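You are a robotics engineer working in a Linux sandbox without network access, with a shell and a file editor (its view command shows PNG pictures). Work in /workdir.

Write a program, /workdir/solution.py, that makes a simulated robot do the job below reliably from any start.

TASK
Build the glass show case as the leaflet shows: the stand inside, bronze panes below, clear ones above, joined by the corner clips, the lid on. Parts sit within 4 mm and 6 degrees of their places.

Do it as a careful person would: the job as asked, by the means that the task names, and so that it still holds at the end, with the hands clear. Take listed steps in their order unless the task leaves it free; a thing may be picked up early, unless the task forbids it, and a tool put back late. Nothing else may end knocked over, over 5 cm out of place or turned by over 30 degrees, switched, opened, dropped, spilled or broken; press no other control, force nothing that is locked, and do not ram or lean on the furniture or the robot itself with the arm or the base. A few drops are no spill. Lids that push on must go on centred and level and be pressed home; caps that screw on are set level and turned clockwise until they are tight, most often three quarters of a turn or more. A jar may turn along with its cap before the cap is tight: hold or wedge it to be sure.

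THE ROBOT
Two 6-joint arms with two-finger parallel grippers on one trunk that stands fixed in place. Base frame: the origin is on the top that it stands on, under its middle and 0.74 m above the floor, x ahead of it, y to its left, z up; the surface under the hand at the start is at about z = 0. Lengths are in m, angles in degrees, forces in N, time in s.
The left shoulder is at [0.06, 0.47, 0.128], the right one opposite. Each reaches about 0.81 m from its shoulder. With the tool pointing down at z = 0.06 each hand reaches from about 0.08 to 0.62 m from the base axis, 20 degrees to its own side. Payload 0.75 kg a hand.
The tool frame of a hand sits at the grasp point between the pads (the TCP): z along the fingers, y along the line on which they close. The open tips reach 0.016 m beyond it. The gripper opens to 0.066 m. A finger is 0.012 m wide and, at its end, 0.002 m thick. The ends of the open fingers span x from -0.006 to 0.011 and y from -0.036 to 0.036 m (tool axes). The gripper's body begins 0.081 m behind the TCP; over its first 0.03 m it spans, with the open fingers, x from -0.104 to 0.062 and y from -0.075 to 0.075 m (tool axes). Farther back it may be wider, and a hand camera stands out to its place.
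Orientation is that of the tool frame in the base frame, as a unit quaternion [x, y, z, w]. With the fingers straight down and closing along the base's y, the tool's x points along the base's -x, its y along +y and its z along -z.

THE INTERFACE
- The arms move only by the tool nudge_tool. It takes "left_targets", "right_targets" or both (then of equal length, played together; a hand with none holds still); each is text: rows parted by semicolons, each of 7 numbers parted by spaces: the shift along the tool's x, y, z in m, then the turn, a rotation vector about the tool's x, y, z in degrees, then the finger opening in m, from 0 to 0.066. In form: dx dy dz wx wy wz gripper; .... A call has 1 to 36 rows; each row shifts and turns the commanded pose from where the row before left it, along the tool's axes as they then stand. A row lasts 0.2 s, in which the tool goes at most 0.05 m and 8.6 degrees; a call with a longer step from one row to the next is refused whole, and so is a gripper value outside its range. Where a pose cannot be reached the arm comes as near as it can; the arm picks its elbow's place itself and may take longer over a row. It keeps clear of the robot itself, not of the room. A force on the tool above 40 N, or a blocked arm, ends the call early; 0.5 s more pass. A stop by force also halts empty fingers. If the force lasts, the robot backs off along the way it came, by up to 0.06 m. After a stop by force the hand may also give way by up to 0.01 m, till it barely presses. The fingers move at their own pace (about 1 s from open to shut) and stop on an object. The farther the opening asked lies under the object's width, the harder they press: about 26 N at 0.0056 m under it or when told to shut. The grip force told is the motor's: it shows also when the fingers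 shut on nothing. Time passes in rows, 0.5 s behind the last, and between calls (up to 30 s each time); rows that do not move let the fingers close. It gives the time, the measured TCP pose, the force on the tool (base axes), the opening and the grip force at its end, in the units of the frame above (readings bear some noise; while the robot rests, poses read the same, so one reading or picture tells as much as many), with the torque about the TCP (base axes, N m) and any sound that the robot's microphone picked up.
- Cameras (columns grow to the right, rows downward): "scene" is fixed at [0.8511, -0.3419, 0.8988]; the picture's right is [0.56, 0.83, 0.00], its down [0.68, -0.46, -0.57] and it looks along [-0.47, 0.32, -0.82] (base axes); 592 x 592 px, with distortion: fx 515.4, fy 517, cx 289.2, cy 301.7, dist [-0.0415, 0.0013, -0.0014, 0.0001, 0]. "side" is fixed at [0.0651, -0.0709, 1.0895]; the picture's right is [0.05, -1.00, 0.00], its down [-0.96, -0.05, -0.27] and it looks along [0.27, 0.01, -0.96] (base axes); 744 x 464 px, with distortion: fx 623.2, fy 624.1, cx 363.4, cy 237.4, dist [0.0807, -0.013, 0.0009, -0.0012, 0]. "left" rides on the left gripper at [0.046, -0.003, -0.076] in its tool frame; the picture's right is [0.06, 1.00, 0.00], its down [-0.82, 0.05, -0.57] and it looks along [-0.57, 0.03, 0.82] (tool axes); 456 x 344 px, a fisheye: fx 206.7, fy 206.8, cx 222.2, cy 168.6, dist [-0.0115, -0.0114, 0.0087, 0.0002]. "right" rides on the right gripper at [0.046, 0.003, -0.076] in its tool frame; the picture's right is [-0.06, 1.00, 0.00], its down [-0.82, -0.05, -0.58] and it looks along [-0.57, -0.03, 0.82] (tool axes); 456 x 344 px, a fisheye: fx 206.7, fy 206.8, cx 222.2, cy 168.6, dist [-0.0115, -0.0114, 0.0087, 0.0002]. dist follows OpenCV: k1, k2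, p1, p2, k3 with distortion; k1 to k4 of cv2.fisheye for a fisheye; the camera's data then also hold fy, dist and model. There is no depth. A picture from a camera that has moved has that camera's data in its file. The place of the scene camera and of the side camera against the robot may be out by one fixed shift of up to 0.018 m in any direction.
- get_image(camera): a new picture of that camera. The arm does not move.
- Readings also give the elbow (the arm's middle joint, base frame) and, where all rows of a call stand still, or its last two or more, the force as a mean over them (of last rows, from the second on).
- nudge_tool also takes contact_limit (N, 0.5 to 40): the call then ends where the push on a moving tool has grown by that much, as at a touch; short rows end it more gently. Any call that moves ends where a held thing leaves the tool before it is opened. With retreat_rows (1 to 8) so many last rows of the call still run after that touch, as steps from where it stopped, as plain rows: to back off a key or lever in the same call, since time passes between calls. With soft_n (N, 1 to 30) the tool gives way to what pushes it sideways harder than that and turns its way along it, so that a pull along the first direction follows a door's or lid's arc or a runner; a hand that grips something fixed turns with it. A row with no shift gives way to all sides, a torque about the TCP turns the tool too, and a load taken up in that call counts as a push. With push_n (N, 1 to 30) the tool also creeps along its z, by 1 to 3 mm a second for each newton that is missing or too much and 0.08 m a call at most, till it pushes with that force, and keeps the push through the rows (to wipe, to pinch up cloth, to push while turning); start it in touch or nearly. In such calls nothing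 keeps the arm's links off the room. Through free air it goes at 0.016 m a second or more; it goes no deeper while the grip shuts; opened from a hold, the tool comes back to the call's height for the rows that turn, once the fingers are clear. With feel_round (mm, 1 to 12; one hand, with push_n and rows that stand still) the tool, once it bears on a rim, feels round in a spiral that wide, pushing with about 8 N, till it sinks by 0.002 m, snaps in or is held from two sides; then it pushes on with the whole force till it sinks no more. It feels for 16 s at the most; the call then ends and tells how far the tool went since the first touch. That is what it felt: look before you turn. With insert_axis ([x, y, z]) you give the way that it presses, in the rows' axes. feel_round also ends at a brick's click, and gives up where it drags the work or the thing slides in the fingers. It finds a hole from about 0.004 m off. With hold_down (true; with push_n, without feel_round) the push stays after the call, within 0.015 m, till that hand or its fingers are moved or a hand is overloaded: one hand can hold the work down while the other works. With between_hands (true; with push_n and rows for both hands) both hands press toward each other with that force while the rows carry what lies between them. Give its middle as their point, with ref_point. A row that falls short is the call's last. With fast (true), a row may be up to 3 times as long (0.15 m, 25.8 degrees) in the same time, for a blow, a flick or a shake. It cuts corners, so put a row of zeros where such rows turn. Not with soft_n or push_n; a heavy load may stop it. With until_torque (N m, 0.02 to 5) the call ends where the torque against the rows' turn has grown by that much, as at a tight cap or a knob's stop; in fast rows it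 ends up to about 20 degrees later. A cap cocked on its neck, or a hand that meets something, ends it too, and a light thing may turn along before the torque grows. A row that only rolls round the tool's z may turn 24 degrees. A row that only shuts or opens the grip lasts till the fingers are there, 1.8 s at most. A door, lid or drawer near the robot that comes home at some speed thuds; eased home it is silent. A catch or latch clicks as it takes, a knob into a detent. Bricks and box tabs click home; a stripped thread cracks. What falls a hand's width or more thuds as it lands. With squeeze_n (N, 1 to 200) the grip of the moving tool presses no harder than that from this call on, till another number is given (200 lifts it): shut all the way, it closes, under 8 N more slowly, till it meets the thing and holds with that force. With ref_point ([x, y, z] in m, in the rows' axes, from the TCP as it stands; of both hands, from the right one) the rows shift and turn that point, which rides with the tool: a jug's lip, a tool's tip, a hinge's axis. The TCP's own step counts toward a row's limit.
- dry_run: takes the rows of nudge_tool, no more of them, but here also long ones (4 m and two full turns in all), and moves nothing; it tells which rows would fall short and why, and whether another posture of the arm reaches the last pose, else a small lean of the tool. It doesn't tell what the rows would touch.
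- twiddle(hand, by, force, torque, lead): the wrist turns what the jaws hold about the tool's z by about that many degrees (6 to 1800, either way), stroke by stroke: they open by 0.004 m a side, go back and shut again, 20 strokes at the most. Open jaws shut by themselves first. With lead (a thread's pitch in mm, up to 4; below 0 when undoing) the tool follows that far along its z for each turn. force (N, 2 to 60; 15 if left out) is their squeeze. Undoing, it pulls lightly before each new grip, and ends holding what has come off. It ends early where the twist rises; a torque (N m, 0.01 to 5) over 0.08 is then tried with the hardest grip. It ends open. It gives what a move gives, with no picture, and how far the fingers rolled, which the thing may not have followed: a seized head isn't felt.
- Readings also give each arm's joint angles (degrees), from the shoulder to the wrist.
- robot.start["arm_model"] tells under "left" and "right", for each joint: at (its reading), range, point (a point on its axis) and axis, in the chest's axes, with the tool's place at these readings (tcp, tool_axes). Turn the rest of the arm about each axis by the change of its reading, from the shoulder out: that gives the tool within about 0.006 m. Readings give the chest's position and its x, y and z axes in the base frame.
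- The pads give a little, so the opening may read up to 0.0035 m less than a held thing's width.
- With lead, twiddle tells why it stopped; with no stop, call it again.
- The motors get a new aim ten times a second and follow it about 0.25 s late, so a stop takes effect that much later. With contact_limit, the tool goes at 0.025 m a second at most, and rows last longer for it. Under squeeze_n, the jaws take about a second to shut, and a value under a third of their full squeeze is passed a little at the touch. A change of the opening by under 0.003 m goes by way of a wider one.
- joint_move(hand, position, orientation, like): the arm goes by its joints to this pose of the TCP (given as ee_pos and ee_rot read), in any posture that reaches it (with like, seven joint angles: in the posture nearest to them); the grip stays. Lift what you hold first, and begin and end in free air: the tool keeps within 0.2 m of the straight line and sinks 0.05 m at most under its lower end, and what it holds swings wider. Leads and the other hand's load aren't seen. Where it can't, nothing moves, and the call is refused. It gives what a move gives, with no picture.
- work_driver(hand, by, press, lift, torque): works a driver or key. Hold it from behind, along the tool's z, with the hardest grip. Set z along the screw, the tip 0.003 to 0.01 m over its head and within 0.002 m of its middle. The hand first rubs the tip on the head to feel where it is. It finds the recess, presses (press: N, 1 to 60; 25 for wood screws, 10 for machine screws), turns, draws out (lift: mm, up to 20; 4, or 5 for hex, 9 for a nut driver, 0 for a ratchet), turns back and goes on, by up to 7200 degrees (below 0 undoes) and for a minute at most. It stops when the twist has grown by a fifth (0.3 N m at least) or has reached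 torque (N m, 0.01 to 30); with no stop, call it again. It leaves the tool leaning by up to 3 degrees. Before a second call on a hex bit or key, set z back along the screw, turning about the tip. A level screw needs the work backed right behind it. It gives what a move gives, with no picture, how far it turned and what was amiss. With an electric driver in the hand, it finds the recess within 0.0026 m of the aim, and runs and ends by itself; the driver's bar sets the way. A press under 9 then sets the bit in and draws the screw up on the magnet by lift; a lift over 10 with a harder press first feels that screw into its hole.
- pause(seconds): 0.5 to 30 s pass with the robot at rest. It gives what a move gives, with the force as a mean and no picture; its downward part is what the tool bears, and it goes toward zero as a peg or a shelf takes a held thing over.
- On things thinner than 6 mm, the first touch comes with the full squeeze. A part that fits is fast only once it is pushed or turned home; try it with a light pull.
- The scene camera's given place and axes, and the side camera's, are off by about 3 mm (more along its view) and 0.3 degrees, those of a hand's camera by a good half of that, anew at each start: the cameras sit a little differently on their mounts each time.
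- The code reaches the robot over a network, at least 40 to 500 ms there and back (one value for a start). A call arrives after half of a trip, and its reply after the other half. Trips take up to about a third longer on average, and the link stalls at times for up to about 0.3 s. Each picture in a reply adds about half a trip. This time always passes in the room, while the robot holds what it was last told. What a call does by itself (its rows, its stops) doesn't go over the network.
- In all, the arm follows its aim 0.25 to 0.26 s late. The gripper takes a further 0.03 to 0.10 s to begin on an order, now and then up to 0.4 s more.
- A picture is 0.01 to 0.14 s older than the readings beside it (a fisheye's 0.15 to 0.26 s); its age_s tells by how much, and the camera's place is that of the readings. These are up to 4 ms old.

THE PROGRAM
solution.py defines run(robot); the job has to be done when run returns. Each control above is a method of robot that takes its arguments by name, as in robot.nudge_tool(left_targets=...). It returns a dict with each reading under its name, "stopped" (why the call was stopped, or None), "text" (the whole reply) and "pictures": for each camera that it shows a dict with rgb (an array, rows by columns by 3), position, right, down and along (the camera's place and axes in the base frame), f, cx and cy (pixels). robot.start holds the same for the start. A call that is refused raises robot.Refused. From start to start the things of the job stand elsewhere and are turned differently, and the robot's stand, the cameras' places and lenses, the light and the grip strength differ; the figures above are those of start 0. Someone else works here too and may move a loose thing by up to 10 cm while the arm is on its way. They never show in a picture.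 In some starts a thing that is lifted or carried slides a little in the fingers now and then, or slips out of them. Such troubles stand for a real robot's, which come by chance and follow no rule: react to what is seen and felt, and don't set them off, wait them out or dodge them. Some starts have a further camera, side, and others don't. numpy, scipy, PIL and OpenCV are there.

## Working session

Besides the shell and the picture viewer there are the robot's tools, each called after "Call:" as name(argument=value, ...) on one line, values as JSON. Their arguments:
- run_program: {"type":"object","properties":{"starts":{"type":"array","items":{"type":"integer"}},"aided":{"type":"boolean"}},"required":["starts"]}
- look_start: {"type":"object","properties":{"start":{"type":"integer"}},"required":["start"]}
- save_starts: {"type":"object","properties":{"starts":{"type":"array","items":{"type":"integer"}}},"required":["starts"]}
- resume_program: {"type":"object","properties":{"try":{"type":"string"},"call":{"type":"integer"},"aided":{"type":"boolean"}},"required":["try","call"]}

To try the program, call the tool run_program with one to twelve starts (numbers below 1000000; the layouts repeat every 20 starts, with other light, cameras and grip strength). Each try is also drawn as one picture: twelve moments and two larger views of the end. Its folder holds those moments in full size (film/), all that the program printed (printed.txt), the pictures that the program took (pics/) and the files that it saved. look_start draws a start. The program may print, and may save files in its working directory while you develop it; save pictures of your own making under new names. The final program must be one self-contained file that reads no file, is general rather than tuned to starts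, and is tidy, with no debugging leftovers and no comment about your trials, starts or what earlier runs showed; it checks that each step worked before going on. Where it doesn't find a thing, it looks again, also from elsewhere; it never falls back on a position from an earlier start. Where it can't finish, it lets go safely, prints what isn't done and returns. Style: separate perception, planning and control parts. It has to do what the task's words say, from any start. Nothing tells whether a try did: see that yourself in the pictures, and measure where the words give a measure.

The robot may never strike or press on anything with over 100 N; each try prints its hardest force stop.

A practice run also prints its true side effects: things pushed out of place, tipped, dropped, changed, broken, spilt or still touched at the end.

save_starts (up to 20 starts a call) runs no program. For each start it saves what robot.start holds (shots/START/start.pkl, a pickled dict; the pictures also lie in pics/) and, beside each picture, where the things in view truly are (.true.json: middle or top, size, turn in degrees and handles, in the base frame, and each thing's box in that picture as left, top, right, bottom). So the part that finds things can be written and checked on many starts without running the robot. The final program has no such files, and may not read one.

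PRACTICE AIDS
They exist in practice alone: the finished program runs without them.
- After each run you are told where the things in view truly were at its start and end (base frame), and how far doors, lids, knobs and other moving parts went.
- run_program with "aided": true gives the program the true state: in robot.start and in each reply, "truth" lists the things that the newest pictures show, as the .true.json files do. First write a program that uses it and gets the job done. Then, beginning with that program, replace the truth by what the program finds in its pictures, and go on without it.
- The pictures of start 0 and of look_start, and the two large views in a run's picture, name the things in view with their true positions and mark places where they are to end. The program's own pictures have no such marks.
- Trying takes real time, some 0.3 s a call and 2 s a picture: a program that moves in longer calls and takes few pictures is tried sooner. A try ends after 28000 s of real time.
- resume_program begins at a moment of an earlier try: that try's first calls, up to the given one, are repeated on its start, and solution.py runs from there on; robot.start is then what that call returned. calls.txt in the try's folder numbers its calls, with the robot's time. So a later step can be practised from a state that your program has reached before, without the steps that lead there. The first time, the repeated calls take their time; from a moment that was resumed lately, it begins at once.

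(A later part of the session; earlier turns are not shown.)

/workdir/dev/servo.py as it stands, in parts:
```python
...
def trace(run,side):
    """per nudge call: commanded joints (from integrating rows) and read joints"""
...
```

```bash
cd /workdir; for r in 026_start484 020_start345 021_start364 026_start352; do echo == $r; grep -n "FETCH lid" runs/$r/trace.txt | tail -1; tail -22 runs/$r/trace.txt | cut -c1-220 | tail -14; done
```

```text
== 026_start484
821:441 FETCH lid right from 34.5 -420.8 15.4 rest 0 lean 10 t 1345
484    meas clear pane sup 0.71 n 24 d -1.8 2.4 -0.1 -1.1 -0.1 -0.1
484    meas clear pane sup 0.52 n 17 d 0.1 0.7 -0.0 -1.1 0.0 -0.2
484    meas lid sup 0.71 n 246 d -0.1 0.1 4.0 0.0 -0.0 0.0
484    hold 1.3 -0.1 3.8 -0.2 -2.0 -0.7
484   survey keys 0.8 -0.4 -1.0 | 1.1 -0.2 -0.3 | 0.8 0.0 -0.4 | 0.6 -0.2 -1.1 rot 0.3 0.3 -0.2 seat 1.3 2.2 -0.1 -0.0 -0.0 0.2 w 24.8
484 let_go
486    moved r 4 off -0.3 0.9 1.6 0.2 -0.2 -0.5 
488    meas lid sup 0.73 n 267 d -0.3 -0.1 -0.5 -0.1 -0.2 -0.0
488    meas lid sup 0.73 n 267 d -1.7 1.0 -1.2 0.3 0.1 -0.0
488 CHECKED lid 1.0 1.7 -1.2 0.1 -0.3 -0.0
488 finish
488 recover
489    moved l 15 off 1.6 1.7 1.8 -0.2 -0.0 0.2 
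490    moved r 16 off -4.3 -0.2 2.1 -0.2 0.2 -0.2 
== 020_start345
751:438 FETCH lid right from 21.8 -363.6 15.4 rest 0 lean 30 t 2119
468    meas clear pane sup 0.72 n 16 d 0.1 1.1 -0.1 -0.5 0.0 -0.4
468    meas lid sup 0.71 n 282 d -0.2 -0.8 3.7 -0.5 -0.2 0.2
468    hold -1.0 -0.3 4.6 -0.7 0.2 0.7
468   survey keys -0.2 -0.6 -0.5 | -0.6 -1.0 -0.8 | -0.2 -1.4 -1.1 | 0.1 -1.0 -0.9 rot 0.1 -0.3 0.4 seat 0.9 2.1 -0.1 0.0 -0.0 -0.2 w 24.4
468   ENTERED
468 true_up
468 let_go
470    moved r 5 off -0.5 0.1 2.2 0.5 -0.5 0.2 
472    meas lid sup 0.73 n 289 d 0.3 0.5 -0.0 0.1 0.1 0.0
472 CHECKED lid 0.9 1.6 -1.0 0.2 -0.2 0.2
472 finish
472 recover
474    moved l 49 off -0.1 0.4 -1.0 -0.1 0.1 0.0 
475    moved r 16 off 1.5 -0.8 2.0 -0.1 -0.7 0.2 
== 021_start364
751:396 FETCH lid right from 34.3 -420.5 16.1 rest 0 lean 10 t 2032
421    meas clear pane sup 0.76 n 20 d -0.4 0.6 -0.1 0.3 0.0 0.1
421    meas clear pane sup 0.70 n 24 d 0.3 -0.7 -0.0 -0.1 0.0 0.5
421    meas lid sup 0.69 n 262 d -0.1 0.3 4.1 0.6 -0.1 -0.1
421    hold -0.4 0.0 1.1 0.5 0.2 -0.4
421   survey keys 0.1 0.8 -0.8 | 0.7 1.4 -0.6 | 0.1 2.1 -0.6 | -0.5 1.4 -0.8 rot 0.1 0.1 -0.6 seat -0.3 0.9 -0.0 0.0 -0.0 0.3 w 25.2
421 let_go
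423    moved r 5 off -0.9 -0.3 3.3 0.2 -0.1 0.1 
425    meas lid sup 0.71 n 288 d -0.9 0.1 -0.3 0.1 -0.0 0.2
425    meas lid sup 0.71 n 288 d -1.7 1.2 -1.0 0.2 0.1 -0.2
425 CHECKED lid 1.2 1.7 -1.0 0.1 -0.2 -0.2
425 finish
425 recover
427    moved l 35 off 0.6 -0.6 1.9 -0.1 -0.5 0.3 
428    moved r 16 off 1.6 -0.6 1.2 0.1 0.0 0.3 
== 026_start352
1047:524 FETCH lid right from 76.9 -412.6 15.4 rest 0 lean 30 t 1821
552    hold -0.6 0.0 -0.3 -0.2 0.2 -0.4
552   survey keys -0.2 -0.3 -0.6 | -0.3 -0.4 -0.8 | -0.2 -0.5 -1.2 | -0.1 -0.4 -1.0 rot 0.1 -0.3 0.1 seat 0.0 -0.9 0.0 -0.0 -0.0 -0.1 w 25.2
552   ENTERED
552 true_up
552 let_go
554    moved r 5 off -1.9 1.5 0.8 0.4 -0.0 0.4 
556   unlocated right
556    meas lid sup 0.63 n 295 d -0.4 -0.3 -0.4 0.2 -0.1 -0.4
556    meas lid sup 0.64 n 294 d -0.6 -1.5 -1.2 0.3 -0.4 -0.4
556 CHECKED lid -0.6 -1.5 -1.2 0.3 -0.4 -0.4
556 finish
556 recover
557    moved l 16 off -1.0 0.9 -0.1 0.4 -0.0 0.3 
558    moved r 18 off -0.8 -0.4 0.4 0.1 0.1 0.1 
```

```bash
cd /workdir; cat dev/logger.py | head -90
```

```text
def _pack(r):
    r = dict(r)
    if r.get('pictures'):
        r['pictures'] = {c: dict(p, rgb=cv2.imencode('.png', np.asarray(p['rgb']))[1]) for c, p in r['pictures'].items()}
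    return r
class Logged:
    def __init__(s, robot):
        s._r = robot; s.start = robot.start; s.Refused = robot.Refused; s.log = [('start', {}, _pack(robot.start), 0)]; s.truth = robot.start.get('truth') or []
        s.snaps = []; s.lines = []; s.t0 = time.time()
    def __getattr__(s, name):
        def call(**kw):
            t = time.time(); r = getattr(s._r, name)(**kw); s.log.append((name, kw, _pack(r), time.time() - t))
            if r.get('truth'): s.truth = r['truth']
            return r
        return call
    def save(s):
        pickle.dump(s.log, open('log.pkl', 'wb')); pickle.dump(s.snaps, open('snaps.pkl', 'wb')); open('trace.txt', 'w').write('\n'.join(s.lines) + '\n')
def say(*a, loud=False):
    line = '%d ' % (len(ROBOT.log) - 1) + ' '.join(str(x) for x in a); ROBOT.lines.append(line)
    if loud: print(line)
def snap(tag, *o): ROBOT.snaps.append((tag, len(ROBOT.log) - 1, freeze(o)))
def r1(v): return ' '.join('%.1f' % x for x in np.ravel(v))
def _looked(s, v, hand):
    v.index = len(ROBOT.log) - 1
    if not v.located: say('  unlocated', hand.side)
def _found(s, r, hand, v, noise):
    v.located = r
    if r and noise[0] > 2 * MM: say('  RELOCATED', hand.side, loud=True)
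wrap(Sight, 'find_camera', None, _found)
def _measured(s, r, views, guesses, *a):
    for p, f in r.items():
        ref = guesses[p][0]
        say('   meas', p.shape.name, 'sup %.2f n %d' % (f.support, f.count), 'd', r1(motion_of(inverse(ref) @ f.pose) / U6))
def _surveyed(s, seat, hand, place):
    p = hand.part
    say('  survey keys', ' | '.join(r1(k) for k in (apply(inverse(seat) @ p.pose, p.shape.keys) - p.shape.keys) / MM), 'rot', r1(motion_of(inverse(seat) @ p.pose)[3:] / DEG), 'seat', r1(offset(place, seat) / U6), 'w %.1f' % (hand.width / MM))
def _fetch(s, part, hand, grip):
    tool = part.pose @ grip.tool
    say('FETCH', part.shape.name, hand.side, 'from', r1(part.pose[:3, 3] / MM), 'rest', part.rest() if part.shape.rests else '-', 'lean %.0f' % np.degrees(np.arccos(-tool[2, 2].clip(-1, 1))), 't %.0f' % (time.time() - ROBOT.t0))
def _deliver(s, part, t):
    say('DELIVER', t.hand.side, 'to', r1(t.goal[:3, 3] / MM), 'final' if t.final else 'regrip', 'cost %.1f' % t.cost, 'lean %.0f' % np.degrees(np.arccos(-(t.goal @ t.grip.tool)[2, 2].clip(-1, 1))))
def _held(s, r, hand, *a):
    say('   hold', r1(motion_of(shift(*-PAD) @ hand.hold @ hand.grip.tool @ shift(*PAD)) / U6))
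wrap(Builder, 'deliver', _deliver)
wrap(Builder, 'measure_held', None, _held)
wrap(Search, 'judge', None, lambda s, r, *a: say('   judged', s.shape.name, '%.2f' % r[0], r1(r[1][:3, 3] / MM)))
wrap(Builder, 'check', None, lambda s, r, p: say('CHECKED', p.shape.name, r1(offset(p.place, p.pose) / U6)))
wrap(Builder, 'explore', None, lambda s, r: say('EXPLORED', ' | '.join(p.shape.name + ' ' + r1(p.pose[:3, 3] / MM) for p in s.world.parts[8:])))
wrap(Sight, 'look', lambda s, *a: snap('look', s, *a), _looked)
wrap(Sight, 'measure', lambda s, *a: snap('measure', s, *a), _measured)
wrap(Builder, 'survey', None, _surveyed)
wrap(Builder, 'fetch', _fetch)
for _n in ('advance', 'insert', 'let_go', 'pass_over', 'true_up', 'recover', 'search', 'finish'): wrap(Builder, _n, (lambda n: lambda s, *a: (snap(n, s, *a), say(n) if n != 'advance' else 0))(_n))
def _lined(s, r, tool, pts, tol):
    g = s.nearest(tool, pts); st = np.where(np.arange(6) == 1, g, s.joints)
    say('   lined', ' | '.join(r1(m) for m in s.misses(tool, pts, st)[:2] / MM), 'rot', r1(offset(s.model.tool(st), tool)[3:] / DEG))
wrap(Hand, 'line_up', None, _lined)
wrap(Hand, 'play', None, lambda s, r, path, free: say('   moved', s.side[0], len(path), 'off', r1(offset(s.model.tool(path[-1]), s.tool()) / U6), '' if free else 'contact'))
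wrap(Hand, 'stroke', None, lambda s, r, h, p: say('   stroked, above aim by %.1f' % ((apply(s.tool(), p)[2] - h) / MM), 'at', r1(apply(s.tool(), p) / MM)))
wrap(Builder, 'enter', lambda s, *a: snap('enter', s, *a), lambda s, r, *a: say('  ENTERED' if r else '  FAILED'))
wrap(Builder, 'watch', None, lambda s, r, h, pose, *a: say('  watcher at', r1((s.other(h).model.camera(s.other(h).joints)[:3, 3] - pose[:3, 3]) / MM)))
_ti = Trouble.__init__
def _tinit(s, *a):
    _ti(s, *a)
    if 'ROBOT' in globals(): say('TROUBLE', *a)
Trouble.__init__ = _tinit
_run = run
def run(robot):
    global ROBOT
    ROBOT = r = Logged(robot); t = time.time()
    try: _run(r)
    except Exception: traceback.print_exc(file=sys.stdout, limit=-4)
    finally:
        r.save(); print('calls', len(r.log) - 1, 'real %.0f in calls %.0f' % (time.time() - t, sum(l[3] for l in r.log)))
_sop = slide_of_pane
def slide_of_pane(view, hand):
    r = _sop(view, hand); say("  slide", r / MM, loud=r > 0); return r
```

```bash
cd /workdir; sed -n '821,$p' runs/026_start484/trace.txt | grep -v "meas clear\|hold " | cut -c1-200 | head -60; echo; sed -n '751,$p' runs/021_start364/trace.txt | grep -v "meas clear\|hold " | cut -c1-200 | tail -22
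```

```text
441 FETCH lid right from 34.5 -420.8 15.4 rest 0 lean 10 t 1345
443    moved r 36 off -0.9 1.0 2.3 -0.0 -0.3 0.3 
444    meas lid sup 0.72 n 111 d 1.4 -0.2 -0.4 0.1 -0.7 -0.4
444    judged lid 0.71 35.5 -419.7 15.2
445    moved r 7 off -1.6 -0.3 1.7 0.0 -0.1 -0.3 
446    moved r 1 off -1.2 -0.1 0.3 -0.2 -0.0 -0.1 
448    moved r 5 off -3.6 1.0 -0.8 -0.2 0.4 -0.0 
449    meas lid sup 0.77 n 140 d -0.8 -0.3 -0.4 -0.4 1.3 0.2
449    meas lid sup 0.78 n 140 d -0.3 -0.3 3.5 -0.4 1.3 0.2
449 DELIVER right to 0.0 0.0 240.0 final cost 0.1 lean 15
449 insert
451    moved l 54 off 0.0 0.4 1.4 0.2 0.1 0.1 
453    moved r 36 off -0.7 3.2 -4.5 -0.6 -0.0 -0.4 
454    moved l 15 off 1.1 1.2 -0.3 0.1 -0.2 0.2 
454   watcher at 0.1 244.7 61.1
455   unlocated right
456    meas lid sup 0.69 n 259 d -0.2 0.3 -3.6 0.0 0.6 0.6
456    meas lid sup 0.69 n 260 d -0.3 0.3 0.3 0.1 0.5 0.5
456   survey keys -3.6 -0.5 29.3 | -3.2 -0.1 30.0 | -3.6 0.3 29.7 | -4.0 -0.1 29.0 rot 0.4 0.2 -0.4 seat -0.1 0.5 -0.0 0.0 0.0 0.6 w 24.8
457    moved r 4 off -1.3 3.4 -3.9 -0.4 0.2 0.0 
460    lined 0.3 -0.7 -1.6 | 0.5 -0.8 0.3 rot 1.2 -0.5 -0.1
461   unlocated right
462    meas lid sup 0.73 n 248 d -0.2 0.3 0.0 0.1 -0.0 0.0
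462    meas lid sup 0.73 n 247 d -0.7 0.2 -3.9 0.1 1.8 0.5
462    meas lid sup 0.73 n 246 d -0.2 0.1 3.8 0.1 -0.1 0.0
462   survey keys 2.1 -0.7 12.4 | 1.8 -1.0 11.2 | 2.1 -1.3 10.6 | 2.4 -1.0 11.9 rot -0.3 -0.9 0.3 seat 0.0 2.7 -0.1 -0.0 0.0 0.5 w 24.8
463    moved r 1 off -1.0 1.2 0.7 0.0 -0.1 -0.4 
467    lined 1.1 -1.2 -1.8 | 1.0 -1.1 0.2 rot 1.4 -0.5 0.1
468   unlocated right
469    meas lid sup 0.72 n 259 d 0.0 0.1 -0.2 -0.0 0.0 0.1
469    meas lid sup 0.73 n 255 d -0.1 0.1 3.7 0.0 -0.1 0.0
469   survey keys -0.4 -2.5 17.8 | -0.3 -2.5 17.3 | -0.4 -2.4 16.9 | -0.5 -2.5 17.3 rot -0.0 -0.4 -0.1 seat 0.1 1.3 -0.0 0.0 0.0 0.5 w 24.8
473    lined 0.6 -0.7 -2.4 | 0.6 -0.6 0.5 rot 1.9 -0.7 -0.0
474    stroked, above aim by -1.0 at -0.1 3.6 242.0
475    moved r 2 off -2.6 1.2 -0.1 0.2 -0.1 0.1 contact
476    moved r 2 off -2.8 1.8 1.5 0.4 0.0 0.1 contact
477   unlocated right
478    meas lid sup 0.71 n 250 d 0.0 0.0 -0.0 0.0 -0.1 -0.0
478    meas lid sup 0.71 n 250 d -0.7 0.0 -4.1 0.0 1.7 0.6
478    meas lid sup 0.71 n 249 d -0.1 0.1 3.9 0.1 -0.2 -0.0
478   survey keys -1.1 -0.5 -1.3 | -2.2 -1.6 -0.9 | -1.1 -2.7 -0.5 | 0.0 -1.6 -0.9 rot 0.0 0.4 1.1 seat -1.1 2.4 -0.1 -0.0 0.0 -0.4 w 24.8
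478   ENTERED
478 true_up
479    moved r 4 off -3.2 0.7 0.6 0.1 -0.1 0.0 contact
480   unlocated right
481    meas lid sup 0.69 n 244 d -0.2 0.2 0.0 0.0 0.3 -0.0
481    meas lid sup 0.69 n 244 d -0.9 0.1 -4.1 0.0 2.0 0.6
481    meas lid sup 0.69 n 243 d -0.3 0.2 3.9 0.0 0.2 -0.0
481   survey keys 3.0 -2.3 -1.2 | 4.0 -1.4 -0.8 | 3.0 -0.5 -0.4 | 2.1 -1.4 -0.9 rot 0.0 0.4 -0.9 seat -0.2 2.3 -0.1 -0.0 0.0 0.6 w 24.8
482    moved r 2 off -0.5 1.7 0.6 0.2 -0.4 -0.1 contact
483   unlocated right
484    meas lid sup 0.70 n 247 d -0.0 0.1 0.1 -0.0 0.1 0.1
484    meas lid sup 0.70 n 248 d -0.9 0.1 -4.0 0.0 2.0 0.6
484    meas lid sup 0.71 n 246 d -0.1 0.1 4.0 0.0 -0.0 0.0
484   survey keys 0.8 -0.4 -1.0 | 1.1 -0.2 -0.3 | 0.8 0.0 -0.4 | 0.6 -0.2 -1.1 rot 0.3 0.3 -0.2 seat 1.3 2.2 -0.1 -0.0 -0.0 0.2 w 24.8
484 let_go
486    moved r 4 off -0.3 0.9 1.6 0.2 -0.2 -0.5 
488    meas lid sup 0.73 n 267 d -0.3 -0.1 -0.5 -0.1 -0.2 -0.0
488    meas lid sup 0.73 n 267 d -1.7 1.0 -1.2 0.3 0.1 -0.0
488 CHECKED lid 1.0 1.7 -1.2 0.1 -0.3 -0.0

415    moved r 2 off 1.2 -1.4 -0.3 0.1 0.1 -0.1 contact
416    moved r 1 off 1.0 -0.8 1.3 0.1 -0.1 -0.1 contact
417   unlocated right
418    meas lid sup 0.69 n 261 d 0.9 0.1 0.5 0.6 -0.1 0.8
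418    meas lid sup 0.69 n 261 d 0.9 0.1 4.5 0.6 -0.1 0.7
418   survey keys 1.7 -0.2 -0.7 | 1.2 -0.7 -0.9 | 1.7 -1.2 -0.7 | 2.1 -0.7 -0.5 rot -0.2 0.0 0.5 seat -0.6 -0.0 -0.0 0.0 -0.0 0.2 w 25.2
418   ENTERED
418 true_up
419    moved r 2 off 0.2 -0.2 0.6 0.2 -0.1 0.1 contact
420   unlocated right
421    meas lid sup 0.69 n 263 d -0.1 0.3 0.2 0.6 -0.1 -0.1
421    meas lid sup 0.69 n 262 d -0.1 0.3 4.1 0.6 -0.1 -0.1
421   survey keys 0.1 0.8 -0.8 | 0.7 1.4 -0.6 | 0.1 2.1 -0.6 | -0.5 1.4 -0.8 rot 0.1 0.1 -0.6 seat -0.3 0.9 -0.0 0.0 -0.0 0.3 w 25.2
421 let_go
423    moved r 5 off -0.9 -0.3 3.3 0.2 -0.1 0.1 
425    meas lid sup 0.71 n 288 d -0.9 0.1 -0.3 0.1 -0.0 0.2
425    meas lid sup 0.71 n 288 d -1.7 1.2 -1.0 0.2 0.1 -0.2
425 CHECKED lid 1.2 1.7 -1.0 0.1 -0.2 -0.2
425 finish
425 recover
427    moved l 35 off 0.6 -0.6 1.9 -0.1 -0.5 0.3 
428    moved r 16 off 1.6 -0.6 1.2 0.1 0.0 0.3 
```

```bash
cd /workdir; cat > dev/t49.py <<'E'
import glob,collections,sys,numpy as np
C=collections.defaultdict(collections.Counter);O=collections.defaultdict(list)
for f in sorted(sum((glob.glob(f'runs/{p}_*/trace.txt') for p in sys.argv[1:]),[])):
    n=None;last=None
    for l in open(f):
        w=l.split()
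        if w[1]=='true_up': n=0
        elif w[1]=='survey' and n is not None: n+=1
        elif w[1]=='CHECKED' and n is not None:
            name=w[2];v=np.array(w[-6:],float);C[name][n]+=1;O[name].append(v)
            if name=='lid' and (n==3 or np.hypot(*v[:2])>1.8): print(f[5:17],n,v)
            n=None
for k in C: 
    v=np.array(O[k]);print(k,dict(sorted(C[k].items())),'mean',v.mean(0).round(1),'sd',v.std(0).round(1),'max r %.1f'%np.hypot(v[:,0],v[:,1]).max())
E
python3 dev/t49.py 019 020 021 023 024 025 026 027 028 029
```

```text
020_start345 0 [ 0.9  1.6 -1.   0.2 -0.2  0.2]
021_start364 1 [ 1.2  1.7 -1.   0.1 -0.2 -0.2]
021_start373 0 [ 1.6  1.  -1.3 -0.  -0.3  0.7]
024_start435 0 [-0.   1.9 -0.9  0.1 -0.3  0.6]
025_start469 0 [-2.3  0.3 -0.8  0.1 -0.4  0.1]
026_start484 2 [ 1.   1.7 -1.2  0.1 -0.3 -0. ]
026_start486 0 [-1.8 -1.3 -1.7 -0.1 -0.3 -0.2]
stand {0: 102, 1: 6} mean [-0.3 -0.  -0.3  0.2  0.5  0. ] sd [0.4 0.4 0.7 0.5 0.4 0.2] max r 2.0
bronze {0: 398, 1: 7} mean [ 0.  -0.  -0.2 -0.1  0.1  0. ] sd [0.6 0.8 1.  0.3 0.4 0.3] max r 9.1
clip {0: 311, 1: 18, 2: 2} mean [-0.2 -0.2 -0.1 -0.  -0.  -0.1] sd [0.3 0.4 0.4 0.7 0.7 0.6] max r 1.5
clear {0: 177, 1: 70, 2: 15, 3: 12} mean [ 0.   0.3 -0.2  0.2 -0.1  0. ] sd [1.2 1.2 1.  0.5 0.5 0.2] max r 5.7
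lid {0: 50, 1: 10, 2: 2} mean [-0.   0.2 -1.1  0.1 -0.3  0. ] sd [0.9 0.8 0.2 0.1 0.1 0.4] max r 2.3
```

```bash
cd /workdir; cmp solution.py dev/final_v2.py && echo same
```

```text
same
```

Call:
run_program(starts=[600,601,603,605,607,609,611,613,615,616,618,622])

```text
start 600: the program ran to its end; ended at 1023 s after 520 calls; force stops 0; side effects: none; picture: runs/031_start600/film.png
truly, at the start (base frame, m): display stand middle [0.545, 0.352, 0.019], turned 83.0 degrees; case lid middle [0.364, -0.406, 0.037], turned -104.0 degrees; bronze pane middle [0.31, 0.175, 0.07], turned -90.0 degrees; clear pane middle [0.31, -0.175, 0.07], turned -90.0 degrees; corner clip middle [0.347, 0.368, 0.031], turned 16.0 degrees; bronze pane middle [0.352, 0.175, 0.07], turned -90.0 degrees; clear pane middle [0.352, -0.175, 0.07], turned -90.0 degrees; corner clip middle [0.307, 0.288, 0.031], turned 73.0 degrees; bronze pane middle [0.394, 0.175, 0.07], turned -90.0 degrees; clear pane middle [0.394, -0.175, 0.07], turned -90.0 degrees; corner clip middle [0.425, 0.382, 0.031], turned 103.0 degrees; bronze pane middle [0.436, 0.175, 0.07], turned -90.0 degrees; clear pane middle [0.436, -0.175, 0.07], turned -90.0 degrees; corner clip middle [0.389, 0.309, 0.031], turned -12.0 degrees; case plinth middle [0.305, 0.0, 0.029], turned -90.0 degrees; show case job board middle [0.335, 0.0, 0.016], turned -90.0 degrees
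truly, at the end (base frame, m): display stand middle [0.305, 0.0, 0.061], turned 59.0 degrees; case lid middle [0.305, -0.001, 0.26], turned 179.0 degrees; bronze pane middle [0.305, -0.061, 0.082], turned 0.0 degrees; clear pane middle [0.366, 0.0, 0.193], turned -90.0 degrees; corner clip middle [0.251, 0.053, 0.137], turned 90.0 degrees; bronze pane middle [0.366, 0.0, 0.082], turned -90.0 degrees; clear pane middle [0.243, 0.0, 0.193], turned -90.0 degrees; corner clip middle [0.358, 0.053, 0.137], turned 0.0 degrees; bronze pane middle [0.243, 0.0, 0.082], turned 90.0 degrees; clear pane middle [0.304, 0.061, 0.193], turned 0.0 degrees; corner clip middle [0.358, -0.052, 0.137], turned -90.0 degrees; bronze pane middle [0.305, 0.061, 0.082], turned 180.0 degrees; clear pane middle [0.303, -0.061, 0.193], turned 180.0 degrees; corner clip middle [0.251, -0.053, 0.137], turned 180.0 degrees; show case leaflet middle [0.61, -0.33, 0.133], turned -90.0 degrees
The show case is built.

start 601: the program ran to its end; ended at 1093 s after 518 calls; force stops 0; side effects: none; picture: runs/031_start601/film.png
truly, at the start (base frame, m): display stand middle [0.382, 0.41, 0.019], turned -172.0 degrees; case lid middle [0.307, -0.423, 0.037], turned -4.0 degrees; bronze pane middle [0.26, 0.125, 0.07], turned -90.0 degrees; clear pane middle [0.26, -0.225, 0.07], turned -90.0 degrees; corner clip middle [0.182, 0.337, 0.031], turned 101.0 degrees; bronze pane middle [0.302, 0.125, 0.07], turned -90.0 degrees; clear pane middle [0.302, -0.225, 0.07], turned -90.0 degrees; corner clip middle [0.229, 0.251, 0.031], turned -44.0 degrees; bronze pane middle [0.344, 0.125, 0.07], turned -90.0 degrees; clear pane middle [0.344, -0.225, 0.07], turned -90.0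 degrees; corner clip middle [0.339, 0.406, 0.014], turned 151.0 degrees; bronze pane middle [0.386, 0.125, 0.07], turned -90.0 degrees; clear pane middle [0.386, -0.225, 0.07], turned -90.0 degrees; corner clip middle [0.335, 0.245, 0.031], turned 180.0 degrees; case plinth middle [0.255, -0.05, 0.029], turned -90.0 degrees; show case job board middle [0.285, -0.05, 0.016], turned -90.0 degrees
truly, at the end (base frame, m): display stand middle [0.255, -0.05, 0.061], turned 105.0 degrees; case lid middle [0.255, -0.051, 0.26], turned 180.0 degrees; bronze pane middle [0.254, -0.111, 0.082], turned -180.0 degrees; clear pane middle [0.316, -0.049, 0.193], turned -90.0 degrees; corner clip middle [0.308, 0.005, 0.137], turned 0.0 degrees; bronze pane middle [0.316, -0.049, 0.082], turned -90.0 degrees; clear pane middle [0.255, -0.111, 0.193], turned 0.0 degrees; corner clip middle [0.202, 0.005, 0.137], turned 90.0 degrees; bronze pane middle [0.255, 0.013, 0.082], turned -180.0 degrees; clear pane middle [0.255, 0.012, 0.193], turned 180.0 degrees; corner clip middle [0.307, -0.102, 0.137], turned -90.0 degrees; bronze pane middle [0.194, -0.049, 0.082], turned -90.0 degrees; clear pane middle [0.193, -0.048, 0.193], turned 90.0 degrees; corner clip middle [0.202, -0.102, 0.137], turned 180.0 degrees; show case leaflet middle [0.56, -0.38, 0.133], turned -90.0 degrees; case plinth middle [0.255, -0.049, 0.029], turned -90.0 degrees
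Setback: the right arm: stopped in row 10 (right hand): the held thing left the tool; the commanded pose is now the measured one.
The show case is built.

start 603: the program ran to its end; ended at 833 s after 445 calls; force stops 0; side effects: none; picture: runs/031_start603/film.png
truly, at the start (base frame, m): display stand middle [0.418, 0.312, 0.049], turned 71.0 degrees; case lid middle [0.288, -0.396, 0.037], turned -175.0 degrees; bronze pane middle [0.26, 0.125, 0.07], turned -90.0 degrees; clear pane middle [0.26, -0.225, 0.07], turned -90.0 degrees; corner clip middle [0.233, 0.305, 0.031], turned 57.0 degrees; bronze pane middle [0.302, 0.125, 0.07], turned -90.0 degrees; clear pane middle [0.302, -0.225, 0.07], turned -90.0 degrees; corner clip middle [0.169, 0.299, 0.031], turned -132.0 degrees; bronze pane middle [0.344, 0.125, 0.07], turned -90.0 degrees; clear pane middle [0.344, -0.225, 0.07], turned -90.0 degrees; corner clip middle [0.312, 0.304, 0.031], turned 68.0 degrees; bronze pane middle [0.386, 0.125, 0.07], turned -90.0 degrees; clear pane middle [0.386, -0.225, 0.07], turned -90.0 degrees; corner clip middle [0.335, 0.245, 0.031], turned -180.0 degrees; case plinth middle [0.255, -0.05, 0.029], turned -90.0 degrees; show case job board middle [0.285, -0.05, 0.016], turned -90.0 degrees
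truly, at the end (base frame, m): display stand middle [0.256, -0.05, 0.061], turned 56.0 degrees; case lid middle [0.255, -0.049, 0.26], turned 0.0 degrees; bronze pane middle [0.255, -0.111, 0.082], turned -180.0 degrees; clear pane middle [0.256, 0.012, 0.193], turned 180.0 degrees; corner clip middle [0.203, 0.003, 0.137], turned 90.0 degrees; bronze pane middle [0.316, -0.05, 0.082], turned -90.0 degrees; clear pane middle [0.316, -0.049, 0.193], turned -90.0 degrees; corner clip middle [0.308, -0.103, 0.137], turned -90.0 degrees; bronze pane middle [0.255, 0.011, 0.082], turned -180.0 degrees; clear pane middle [0.194, -0.05, 0.193], turned 90.0 degrees; corner clip middle [0.308, 0.003, 0.137], turned 0.0 degrees; bronze pane middle [0.194, -0.05, 0.082], turned -90.0 degrees; clear pane middle [0.254, -0.111, 0.193], turned 0.0 degrees; corner clip middle [0.202, -0.103, 0.137], turned 180.0 degrees; show case leaflet middle [0.565, -0.384, 0.133], turned -89.0 degrees; case plinth middle [0.255, -0.05, 0.029], turned -90.0 degrees
The show case is built.

start 605: the program ran to its end; ended at 933 s after 539 calls; force stops 0; side effects: none; picture: runs/031_start605/film.png
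truly, at the start (base frame, m): display stand middle [0.463, 0.333, 0.049], turned 15.0 degrees; case lid middle [0.327, -0.413, 0.037], turned 145.0 degrees; bronze pane middle [0.31, 0.125, 0.07], turned -90.0 degrees; clear pane middle [0.31, -0.225, 0.07], turned -90.0 degrees; corner clip middle [0.242, 0.296, 0.031], turned -112.0 degrees; bronze pane middle [0.352, 0.125, 0.07], turned -90.0 degrees; clear pane middle [0.352, -0.225, 0.07], turned -90.0 degrees; corner clip middle [0.223, 0.229, 0.031], turned -81.0 degrees; bronze pane middle [0.394, 0.125, 0.07], turned -90.0 degrees; clear pane middle [0.394, -0.225, 0.07], turned -90.0 degrees; corner clip middle [0.33, 0.372, 0.031], turned -167.0 degrees; bronze pane middle [0.436, 0.125, 0.07], turned -90.0 degrees; clear pane middle [0.436, -0.225, 0.07], turned -90.0 degrees; corner clip middle [0.376, 0.265, 0.031], turned 75.0 degrees; case plinth middle [0.305, -0.05, 0.029], turned -90.0 degrees; show case job board middle [0.335, -0.05, 0.016], turned -90.0 degrees
truly, at the end (base frame, m): display stand middle [0.306, -0.05, 0.061], turned -45.0 degrees; case lid middle [0.307, -0.05, 0.26], turned 90.0 degrees; bronze pane middle [0.306, -0.111, 0.082], turned -180.0 degrees; clear pane middle [0.305, 0.011, 0.193], turned 180.0 degrees; corner clip middle [0.253, 0.003, 0.137], turned 90.0 degrees; bronze pane middle [0.367, -0.049, 0.082], turned -90.0 degrees; clear pane middle [0.367, -0.05, 0.193], turned -90.0 degrees; corner clip middle [0.253, -0.103, 0.137], turned -180.0 degrees; bronze pane middle [0.306, 0.011, 0.082], turned -180.0 degrees; clear pane middle [0.305, -0.111, 0.193], turned 0.0 degrees; corner clip middle [0.358, -0.103, 0.137], turned -90.0 degrees; bronze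 pane middle [0.244, -0.05, 0.082], turned -90.0 degrees; clear pane middle [0.245, -0.051, 0.193], turned -90.0 degrees; corner clip middle [0.358, 0.003, 0.137], turned 0.0 degrees; show case leaflet middle [0.61, -0.38, 0.133], turned -90.0 degrees; case plinth middle [0.306, -0.05, 0.029], turned -90.0 degrees
Setback: the clear pane lay badly in the fingers.
The show case is built.

start 607: the program ran to its end; ended at 906 s after 450 calls; force stops 0; side effects: none; picture: runs/031_start607/film.png
truly, at the start (base frame, m): display stand middle [0.432, 0.163, 0.049], turned -61.0 degrees; case lid middle [0.313, -0.44, 0.037], turned 106.0 degrees; bronze pane middle [0.26, 0.125, 0.07], turned -90.0 degrees; clear pane middle [0.26, -0.225, 0.07], turned -90.0 degrees; corner clip middle [0.248, 0.304, 0.031], turned 16.0 degrees; bronze pane middle [0.302, 0.125, 0.07], turned -90.0 degrees; clear pane middle [0.302, -0.225, 0.07], turned -90.0 degrees; corner clip middle [0.213, 0.172, 0.031], turned 0.0 degrees; bronze pane middle [0.344, 0.125, 0.07], turned -90.0 degrees; clear pane middle [0.344, -0.225, 0.07], turned -90.0 degrees; corner clip middle [0.348, 0.287, 0.031], turned 4.0 degrees; bronze pane middle [0.386, 0.125, 0.07], turned -90.0 degrees; clear pane middle [0.386, -0.225, 0.07], turned -90.0 degrees; corner clip middle [0.335, 0.245, 0.031], turned -180.0 degrees; case plinth middle [0.255, -0.05, 0.029], turned -90.0 degrees; show case job board middle [0.285, -0.05, 0.016], turned -90.0 degrees
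truly, at the end (base frame, m): display stand middle [0.255, -0.05, 0.061], turned 89.0 degrees; case lid middle [0.256, -0.047, 0.26], turned 90.0 degrees; bronze pane middle [0.255, -0.111, 0.082], turned -180.0 degrees; clear pane middle [0.254, -0.11, 0.193], turned -180.0 degrees; corner clip middle [0.307, 0.003, 0.137], turned 0.0 degrees; bronze pane middle [0.194, -0.05, 0.082], turned -90.0 degrees; clear pane middle [0.316, -0.051, 0.193], turned -90.0 degrees; corner clip middle [0.308, -0.103, 0.137], turned -90.0 degrees; bronze pane middle [0.316, -0.05, 0.082], turned 90.0 degrees; clear pane middle [0.254, 0.012, 0.193], turned -180.0 degrees; corner clip middle [0.202, -0.103, 0.137], turned -180.0 degrees; bronze pane middle [0.255, 0.011, 0.082], turned 0.0 degrees; clear pane middle [0.194, -0.051, 0.193], turned -90.0 degrees; corner clip middle [0.202, 0.003, 0.137], turned 90.0 degrees; show case leaflet middle [0.568, -0.354, 0.133], turned -90.0 degrees; case plinth middle [0.255, -0.05, 0.029], turned -90.0 degrees
The show case is built.

start 609: the program ran to its end; ended at 1215 s after 521 calls; force stops 0; side effects: none; picture: runs/031_start609/film.png
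truly, at the start (base frame, m): display stand middle [0.387, 0.254, 0.049], turned 132.0 degrees; case lid middle [0.298, -0.485, 0.034], turned 1.0 degrees; bronze pane middle [0.26, 0.125, 0.07], turned -90.0 degrees; clear pane middle [0.26, -0.225, 0.07], turned -90.0 degrees; corner clip middle [0.243, 0.396, 0.016], turned 174.0 degrees; bronze pane middle [0.302, 0.125, 0.07], turned -90.0 degrees; clear pane middle [0.302, -0.225, 0.07], turned -90.0 degrees; corner clip middle [0.196, 0.269, 0.031], turned 113.0 degrees; bronze pane middle [0.344, 0.125, 0.07], turned -90.0 degrees; clear pane middle [0.344, -0.225, 0.07], turned -90.0 degrees; corner clip middle [0.303, 0.39, 0.016], turned -145.0 degrees; bronze pane middle [0.386, 0.125, 0.07], turned -90.0 degrees; clear pane middle [0.386, -0.225, 0.07], turned -90.0 degrees; corner clip middle [0.316, 0.264, 0.031], turned -144.0 degrees; case plinth middle [0.255, -0.05, 0.029], turned -90.0 degrees; show case job board middle [0.285, -0.05, 0.016], turned -90.0 degrees
truly, at the end (base frame, m): display stand middle [0.255, -0.05, 0.061], turned 101.0 degrees; case lid middle [0.256, -0.05, 0.26], turned -180.0 degrees; bronze pane middle [0.255, -0.111, 0.082], turned -180.0 degrees; clear pane middle [0.255, 0.012, 0.193], turned -180.0 degrees; corner clip middle [0.309, -0.102, 0.137], turned -90.0 degrees; bronze pane middle [0.317, -0.05, 0.082], turned -90.0 degrees; clear pane middle [0.317, -0.049, 0.193], turned -90.0 degrees; corner clip middle [0.202, -0.102, 0.137], turned 180.0 degrees; bronze pane middle [0.255, 0.012, 0.082], turned 0.0 degrees; clear pane middle [0.256, -0.111, 0.193], turned 0.0 degrees; corner clip middle [0.308, 0.004, 0.137], turned 0.0 degrees; bronze pane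 middle [0.194, -0.05, 0.082], turned -90.0 degrees; clear pane middle [0.194, -0.049, 0.193], turned 90.0 degrees; corner clip middle [0.203, 0.004, 0.137], turned 90.0 degrees; show case leaflet middle [0.56, -0.38, 0.133], turned -90.0 degrees; case plinth middle [0.255, -0.049, 0.029], turned -90.0 degrees
Setback: the bronze pane lay badly in the fingers.
Setback: the clip is not where it was.
The show case is built.

start 611: the program ran to its end; ended at 930 s after 511 calls; force stops 0; side effects: none; picture: runs/031_start611/film.png
truly, at the start (base frame, m): display stand middle [0.443, 0.247, 0.049], turned -142.0 degrees; case lid middle [0.313, -0.445, 0.037], turned 103.0 degrees; bronze pane middle [0.26, 0.125, 0.07], turned -90.0 degrees; clear pane middle [0.26, -0.225, 0.07], turned -90.0 degrees; corner clip middle [0.195, 0.307, 0.031], turned 129.0 degrees; bronze pane middle [0.302, 0.125, 0.07], turned -90.0 degrees; clear pane middle [0.302, -0.225, 0.07], turned -90.0 degrees; corner clip middle [0.206, 0.191, 0.031], turned -12.0 degrees; bronze pane middle [0.344, 0.125, 0.07], turned -90.0 degrees; clear pane middle [0.344, -0.225, 0.07], turned -90.0 degrees; corner clip middle [0.297, 0.304, 0.031], turned 93.0 degrees; bronze pane middle [0.386, 0.125, 0.07], turned -90.0 degrees; clear pane middle [0.386, -0.225, 0.07], turned -90.0 degrees; corner clip middle [0.317, 0.228, 0.031], turned -113.0 degrees; case plinth middle [0.255, -0.05, 0.029], turned -90.0 degrees; show case job board middle [0.285, -0.05, 0.016], turned -90.0 degrees
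truly, at the end (base frame, m): display stand middle [0.255, -0.05, 0.061], turned -67.0 degrees; case lid middle [0.256, -0.05, 0.26], turned 90.0 degrees; bronze pane middle [0.255, -0.111, 0.082], turned -180.0 degrees; clear pane middle [0.256, -0.111, 0.193], turned -180.0 degrees; corner clip middle [0.203, -0.103, 0.137], turned -180.0 degrees; bronze pane middle [0.316, -0.05, 0.082], turned -90.0 degrees; clear pane middle [0.255, 0.012, 0.193], turned 180.0 degrees; corner clip middle [0.308, 0.004, 0.137], turned 0.0 degrees; bronze pane middle [0.256, 0.012, 0.082], turned 180.0 degrees; clear pane middle [0.317, -0.049, 0.193], turned -90.0 degrees; corner clip middle [0.203, 0.004, 0.137], turned 90.0 degrees; bronze pane middle [0.194, -0.05, 0.082], turned -90.0 degrees; clear pane middle [0.194, -0.049, 0.193], turned 90.0 degrees; corner clip middle [0.308, -0.102, 0.137], turned -90.0 degrees; show case leaflet middle [0.56, -0.38, 0.133], turned -90.0 degrees; case plinth middle [0.255, -0.05, 0.029], turned -90.0 degrees
Setback: the right arm: stopped in row 4 (right hand): the held thing left the tool; the commanded pose is now the measured one.
The show case is built.

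start 613: the program ran to its end; ended at 1095 s after 568 calls; force stops 0; side effects: none; picture: runs/031_start613/film.png
truly, at the start (base frame, m): display stand middle [0.387, 0.245, 0.049], turned -174.0 degrees; case lid middle [0.299, -0.396, 0.037], turned -170.0 degrees; bronze pane middle [0.26, 0.125, 0.07], turned -90.0 degrees; clear pane middle [0.26, -0.225, 0.07], turned -90.0 degrees; corner clip middle [0.197, 0.36, 0.031], turned -75.0 degrees; bronze pane middle [0.302, 0.125, 0.07], turned -90.0 degrees; clear pane middle [0.302, -0.225, 0.07], turned -90.0 degrees; corner clip middle [0.226, 0.309, 0.031], turned -135.0 degrees; bronze pane middle [0.344, 0.125, 0.07], turned -90.0 degrees; clear pane middle [0.344, -0.225, 0.07], turned -90.0 degrees; corner clip middle [0.289, 0.402, 0.016], turned -77.0 degrees; bronze pane middle [0.386, 0.125, 0.07], turned -90.0 degrees; clear pane middle [0.386, -0.225, 0.07], turned -90.0 degrees; corner clip middle [0.356, 0.343, 0.031], turned -90.0 degrees; show case leaflet middle [0.568, -0.363, 0.133], turned -90.0 degrees; show case job board middle [0.285, -0.05, 0.016], turned -90.0 degrees
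truly, at the end (base frame, m): display stand middle [0.255, -0.051, 0.061], turned -144.0 degrees; case lid middle [0.256, -0.049, 0.26], turned 180.0 degrees; bronze pane middle [0.194, -0.05, 0.082], turned -90.0 degrees; clear pane middle [0.317, -0.05, 0.193], turned -90.0 degrees; corner clip middle [0.203, 0.002, 0.137], turned 90.0 degrees; bronze pane middle [0.255, -0.112, 0.082], turned -180.0 degrees; clear pane middle [0.255, -0.112, 0.193], turned -180.0 degrees; corner clip middle [0.308, -0.105, 0.137], turned -90.0 degrees; bronze pane middle [0.316, -0.05, 0.082], turned -90.0 degrees; clear pane middle [0.255, 0.012, 0.193], turned -180.0 degrees; corner clip middle [0.308, 0.002, 0.137], turned 0.0 degrees; bronze pane middle [0.255, 0.011, 0.082], turned -180.0 degrees; clear pane middle [0.194, -0.053, 0.193], turned 90.0 degrees; corner clip middle [0.203, -0.105, 0.137], turned -180.0 degrees; show case leaflet middle [0.568, -0.363, 0.133], turned -90.0 degrees; case plinth middle [0.255, -0.05, 0.029], turned -90.0 degrees
Setback: the bronze pane lay badly in the fingers.
The show case is built.

start 615: the program ran to its end; ended at 1123 s after 600 calls; force stops 0; side effects: none; picture: runs/031_start615/film.png
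truly, at the start (base frame, m): display stand middle [0.449, 0.269, 0.049], turned -121.0 degrees; case lid middle [0.318, -0.461, 0.037], turned 8.0 degrees; bronze pane middle [0.26, 0.125, 0.07], turned -90.0 degrees; clear pane middle [0.26, -0.225, 0.07], turned -90.0 degrees; corner clip middle [0.206, 0.347, 0.031], turned 112.0 degrees; bronze pane middle [0.302, 0.125, 0.07], turned -90.0 degrees; clear pane middle [0.302, -0.225, 0.07], turned -90.0 degrees; corner clip middle [0.266, 0.269, 0.031], turned 36.0 degrees; bronze pane middle [0.344, 0.125, 0.07], turned -90.0 degrees; clear pane middle [0.344, -0.225, 0.07], turned -90.0 degrees; corner clip middle [0.362, 0.295, 0.031], turned 13.0 degrees; bronze pane middle [0.386, 0.125, 0.07], turned -90.0 degrees; clear pane middle [0.386, -0.225, 0.07], turned -90.0 degrees; corner clip middle [0.346, 0.234, 0.031], turned 17.0 degrees; case plinth middle [0.255, -0.05, 0.029], turned -90.0 degrees; show case job board middle [0.285, -0.05, 0.016], turned -90.0 degrees
truly, at the end (base frame, m): display stand middle [0.255, -0.05, 0.061], turned 51.0 degrees; case lid middle [0.256, -0.048, 0.26], turned 0.0 degrees; bronze pane middle [0.255, -0.111, 0.082], turned -180.0 degrees; clear pane middle [0.254, 0.013, 0.193], turned -180.0 degrees; corner clip middle [0.308, -0.102, 0.137], turned -90.0 degrees; bronze pane middle [0.316, -0.05, 0.082], turned -90.0 degrees; clear pane middle [0.317, -0.048, 0.193], turned -90.0 degrees; corner clip middle [0.308, 0.005, 0.137], turned 0.0 degrees; bronze pane middle [0.255, 0.013, 0.082], turned -180.0 degrees; clear pane middle [0.255, -0.11, 0.193], turned 180.0 degrees; corner clip middle [0.202, -0.103, 0.137], turned -180.0 degrees; bronze pane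 middle [0.194, -0.05, 0.082], turned -90.0 degrees; clear pane middle [0.194, -0.05, 0.193], turned -90.0 degrees; corner clip middle [0.202, 0.005, 0.137], turned 90.0 degrees; show case leaflet middle [0.565, -0.388, 0.133], turned -91.0 degrees; case plinth middle [0.255, -0.05, 0.029], turned -90.0 degrees
Setback: the stand is not where it was.
Setback: the clip is not where it was.
Setback: there is no way to move the stand.
Setback: there is no way to move the stand.
The show case is built.

start 616: the program ran to its end; ended at 1031 s after 576 calls; force stops 0; side effects: none; picture: runs/031_start616/film.png
truly, at the start (base frame, m): display stand middle [0.436, 0.296, 0.049], turned -22.0 degrees; case lid middle [0.367, -0.446, 0.037], turned -91.0 degrees; bronze pane middle [0.26, 0.125, 0.07], turned -90.0 degrees; clear pane middle [0.26, -0.225, 0.07], turned -90.0 degrees; corner clip middle [0.232, 0.335, 0.031], turned 116.0 degrees; bronze pane middle [0.302, 0.125, 0.07], turned -90.0 degrees; clear pane middle [0.302, -0.225, 0.07], turned -90.0 degrees; corner clip middle [0.221, 0.228, 0.031], turned 106.0 degrees; bronze pane middle [0.344, 0.125, 0.07], turned -90.0 degrees; clear pane middle [0.344, -0.225, 0.07], turned -90.0 degrees; corner clip middle [0.327, 0.349, 0.031], turned 77.0 degrees; bronze pane middle [0.386, 0.125, 0.07], turned -90.0 degrees; clear pane middle [0.386, -0.225, 0.07], turned -90.0 degrees; corner clip middle [0.365, 0.225, 0.031], turned 116.0 degrees; show case leaflet middle [0.562, -0.393, 0.133], turned -90.0 degrees; case plinth middle [0.255, -0.05, 0.029], turned -90.0 degrees
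truly, at the end (base frame, m): display stand middle [0.255, -0.05, 0.061], turned -37.0 degrees; case lid middle [0.257, -0.048, 0.26], turned 90.0 degrees; bronze pane middle [0.255, -0.111, 0.082], turned -180.0 degrees; clear pane middle [0.255, 0.013, 0.193], turned -180.0 degrees; corner clip middle [0.308, -0.102, 0.137], turned -90.0 degrees; bronze pane middle [0.316, -0.049, 0.082], turned -90.0 degrees; clear pane middle [0.317, -0.049, 0.193], turned -90.0 degrees; corner clip middle [0.202, -0.102, 0.137], turned 180.0 degrees; bronze pane middle [0.255, 0.012, 0.082], turned 0.0 degrees; clear pane middle [0.194, -0.05, 0.193], turned 90.0 degrees; corner clip middle [0.308, 0.005, 0.137], turned 0.0 degrees; bronze pane middle [0.194, -0.049, 0.082], turned -90.0 degrees; clear pane middle [0.255, -0.11, 0.193], turned 0.0 degrees; corner clip middle [0.202, 0.005, 0.137], turned 90.0 degrees; show case leaflet middle [0.562, -0.393, 0.133], turned -90.0 degrees; case plinth middle [0.255, -0.05, 0.029], turned -90.0 degrees
Setback: the clip would not go in.
The show case is built.

start 618: the program ran to its end; ended at 989 s after 535 calls; force stops 0; side effects: none; picture: runs/031_start618/film.png
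truly, at the start (base frame, m): display stand middle [0.488, 0.284, 0.034], turned 33.0 degrees; case lid middle [0.357, -0.432, 0.037], turned -9.0 degrees; bronze pane middle [0.26, 0.125, 0.07], turned -90.0 degrees; clear pane middle [0.26, -0.225, 0.07], turned -90.0 degrees; corner clip middle [0.291, 0.329, 0.031], turned -70.0 degrees; bronze pane middle [0.302, 0.125, 0.07], turned -90.0 degrees; clear pane middle [0.302, -0.225, 0.07], turned -90.0 degrees; corner clip middle [0.245, 0.24, 0.031], turned -100.0 degrees; bronze pane middle [0.344, 0.125, 0.07], turned -90.0 degrees; clear pane middle [0.344, -0.225, 0.07], turned -90.0 degrees; corner clip middle [0.35, 0.272, 0.031], turned -75.0 degrees; bronze pane middle [0.386, 0.125, 0.07], turned -90.0 degrees; clear pane middle [0.386, -0.225, 0.07], turned -90.0 degrees; corner clip middle [0.356, 0.218, 0.031], turned -65.0 degrees; case plinth middle [0.255, -0.05, 0.029], turned -90.0 degrees; show case job board middle [0.285, -0.05, 0.016], turned -90.0 degrees
truly, at the end (base frame, m): display stand middle [0.255, -0.051, 0.061], turned -31.0 degrees; case lid middle [0.257, -0.05, 0.26], turned 180.0 degrees; bronze pane middle [0.254, -0.112, 0.082], turned 180.0 degrees; clear pane middle [0.254, 0.011, 0.193], turned 180.0 degrees; corner clip middle [0.202, 0.002, 0.137], turned 90.0 degrees; bronze pane middle [0.194, -0.05, 0.082], turned -90.0 degrees; clear pane middle [0.256, -0.112, 0.193], turned 0.0 degrees; corner clip middle [0.308, -0.104, 0.137], turned -90.0 degrees; bronze pane middle [0.316, -0.051, 0.082], turned 90.0 degrees; clear pane middle [0.194, -0.051, 0.193], turned 90.0 degrees; corner clip middle [0.202, -0.104, 0.137], turned 180.0 degrees; bronze pane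 middle [0.255, 0.01, 0.082], turned 180.0 degrees; clear pane middle [0.317, -0.05, 0.193], turned 90.0 degrees; corner clip middle [0.308, 0.002, 0.137], turned 0.0 degrees; show case leaflet middle [0.563, -0.377, 0.133], turned -91.0 degrees; case plinth middle [0.255, -0.05, 0.029], turned -90.0 degrees
Setback: the stand is not where it was.
Setback: the clip would not go in.
The show case is built.

start 622: the program ran to its end; ended at 1104 s after 584 calls; force stops 0; side effects: none; picture: runs/031_start622/film.png
truly, at the start (base frame, m): display stand middle [0.499, 0.326, 0.049], turned -139.0 degrees; case lid middle [0.325, -0.379, 0.037], turned 57.0 degrees; bronze pane middle [0.31, 0.175, 0.07], turned -90.0 degrees; clear pane middle [0.31, -0.175, 0.07], turned -90.0 degrees; corner clip middle [0.309, 0.406, 0.031], turned 150.0 degrees; bronze pane middle [0.352, 0.175, 0.07], turned -90.0 degrees; clear pane middle [0.352, -0.175, 0.07], turned -90.0 degrees; corner clip middle [0.29, 0.303, 0.031], turned 177.0 degrees; bronze pane middle [0.394, 0.175, 0.07], turned -90.0 degrees; clear pane middle [0.394, -0.175, 0.07], turned -90.0 degrees; corner clip middle [0.393, 0.444, 0.008], turned 158.0 degrees; bronze pane middle [0.436, 0.175, 0.07], turned -90.0 degrees; clear pane middle [0.436, -0.175, 0.07], turned -90.0 degrees; corner clip middle [0.404, 0.357, 0.031], turned -133.0 degrees; case plinth middle [0.305, 0.0, 0.029], turned -90.0 degrees; show case job board middle [0.335, 0.0, 0.016], turned -90.0 degrees
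truly, at the end (base frame, m): display stand middle [0.305, -0.001, 0.061], turned -154.0 degrees; case lid middle [0.306, -0.001, 0.26], turned 0.0 degrees; bronze pane middle [0.367, 0.0, 0.082], turned 90.0 degrees; clear pane middle [0.368, 0.0, 0.193], turned -90.0 degrees; corner clip middle [0.252, -0.053, 0.137], turned 180.0 degrees; bronze pane middle [0.244, 0.0, 0.082], turned 90.0 degrees; clear pane middle [0.306, -0.062, 0.193], turned -180.0 degrees; corner clip middle [0.36, 0.052, 0.137], turned 0.0 degrees; bronze pane middle [0.305, 0.061, 0.082], turned -180.0 degrees; clear pane middle [0.244, -0.001, 0.193], turned 90.0 degrees; corner clip middle [0.36, -0.053, 0.137], turned -90.0 degrees; bronze pane middle [0.305, -0.061, 0.082], turned 0.0 degrees; clear pane middle [0.305, 0.06, 0.193], turned 0.0 degrees; corner clip middle [0.253, 0.052, 0.137], turned 90.0 degrees; show case leaflet middle [0.61, -0.33, 0.133], turned -90.0 degrees
The show case is built.
```

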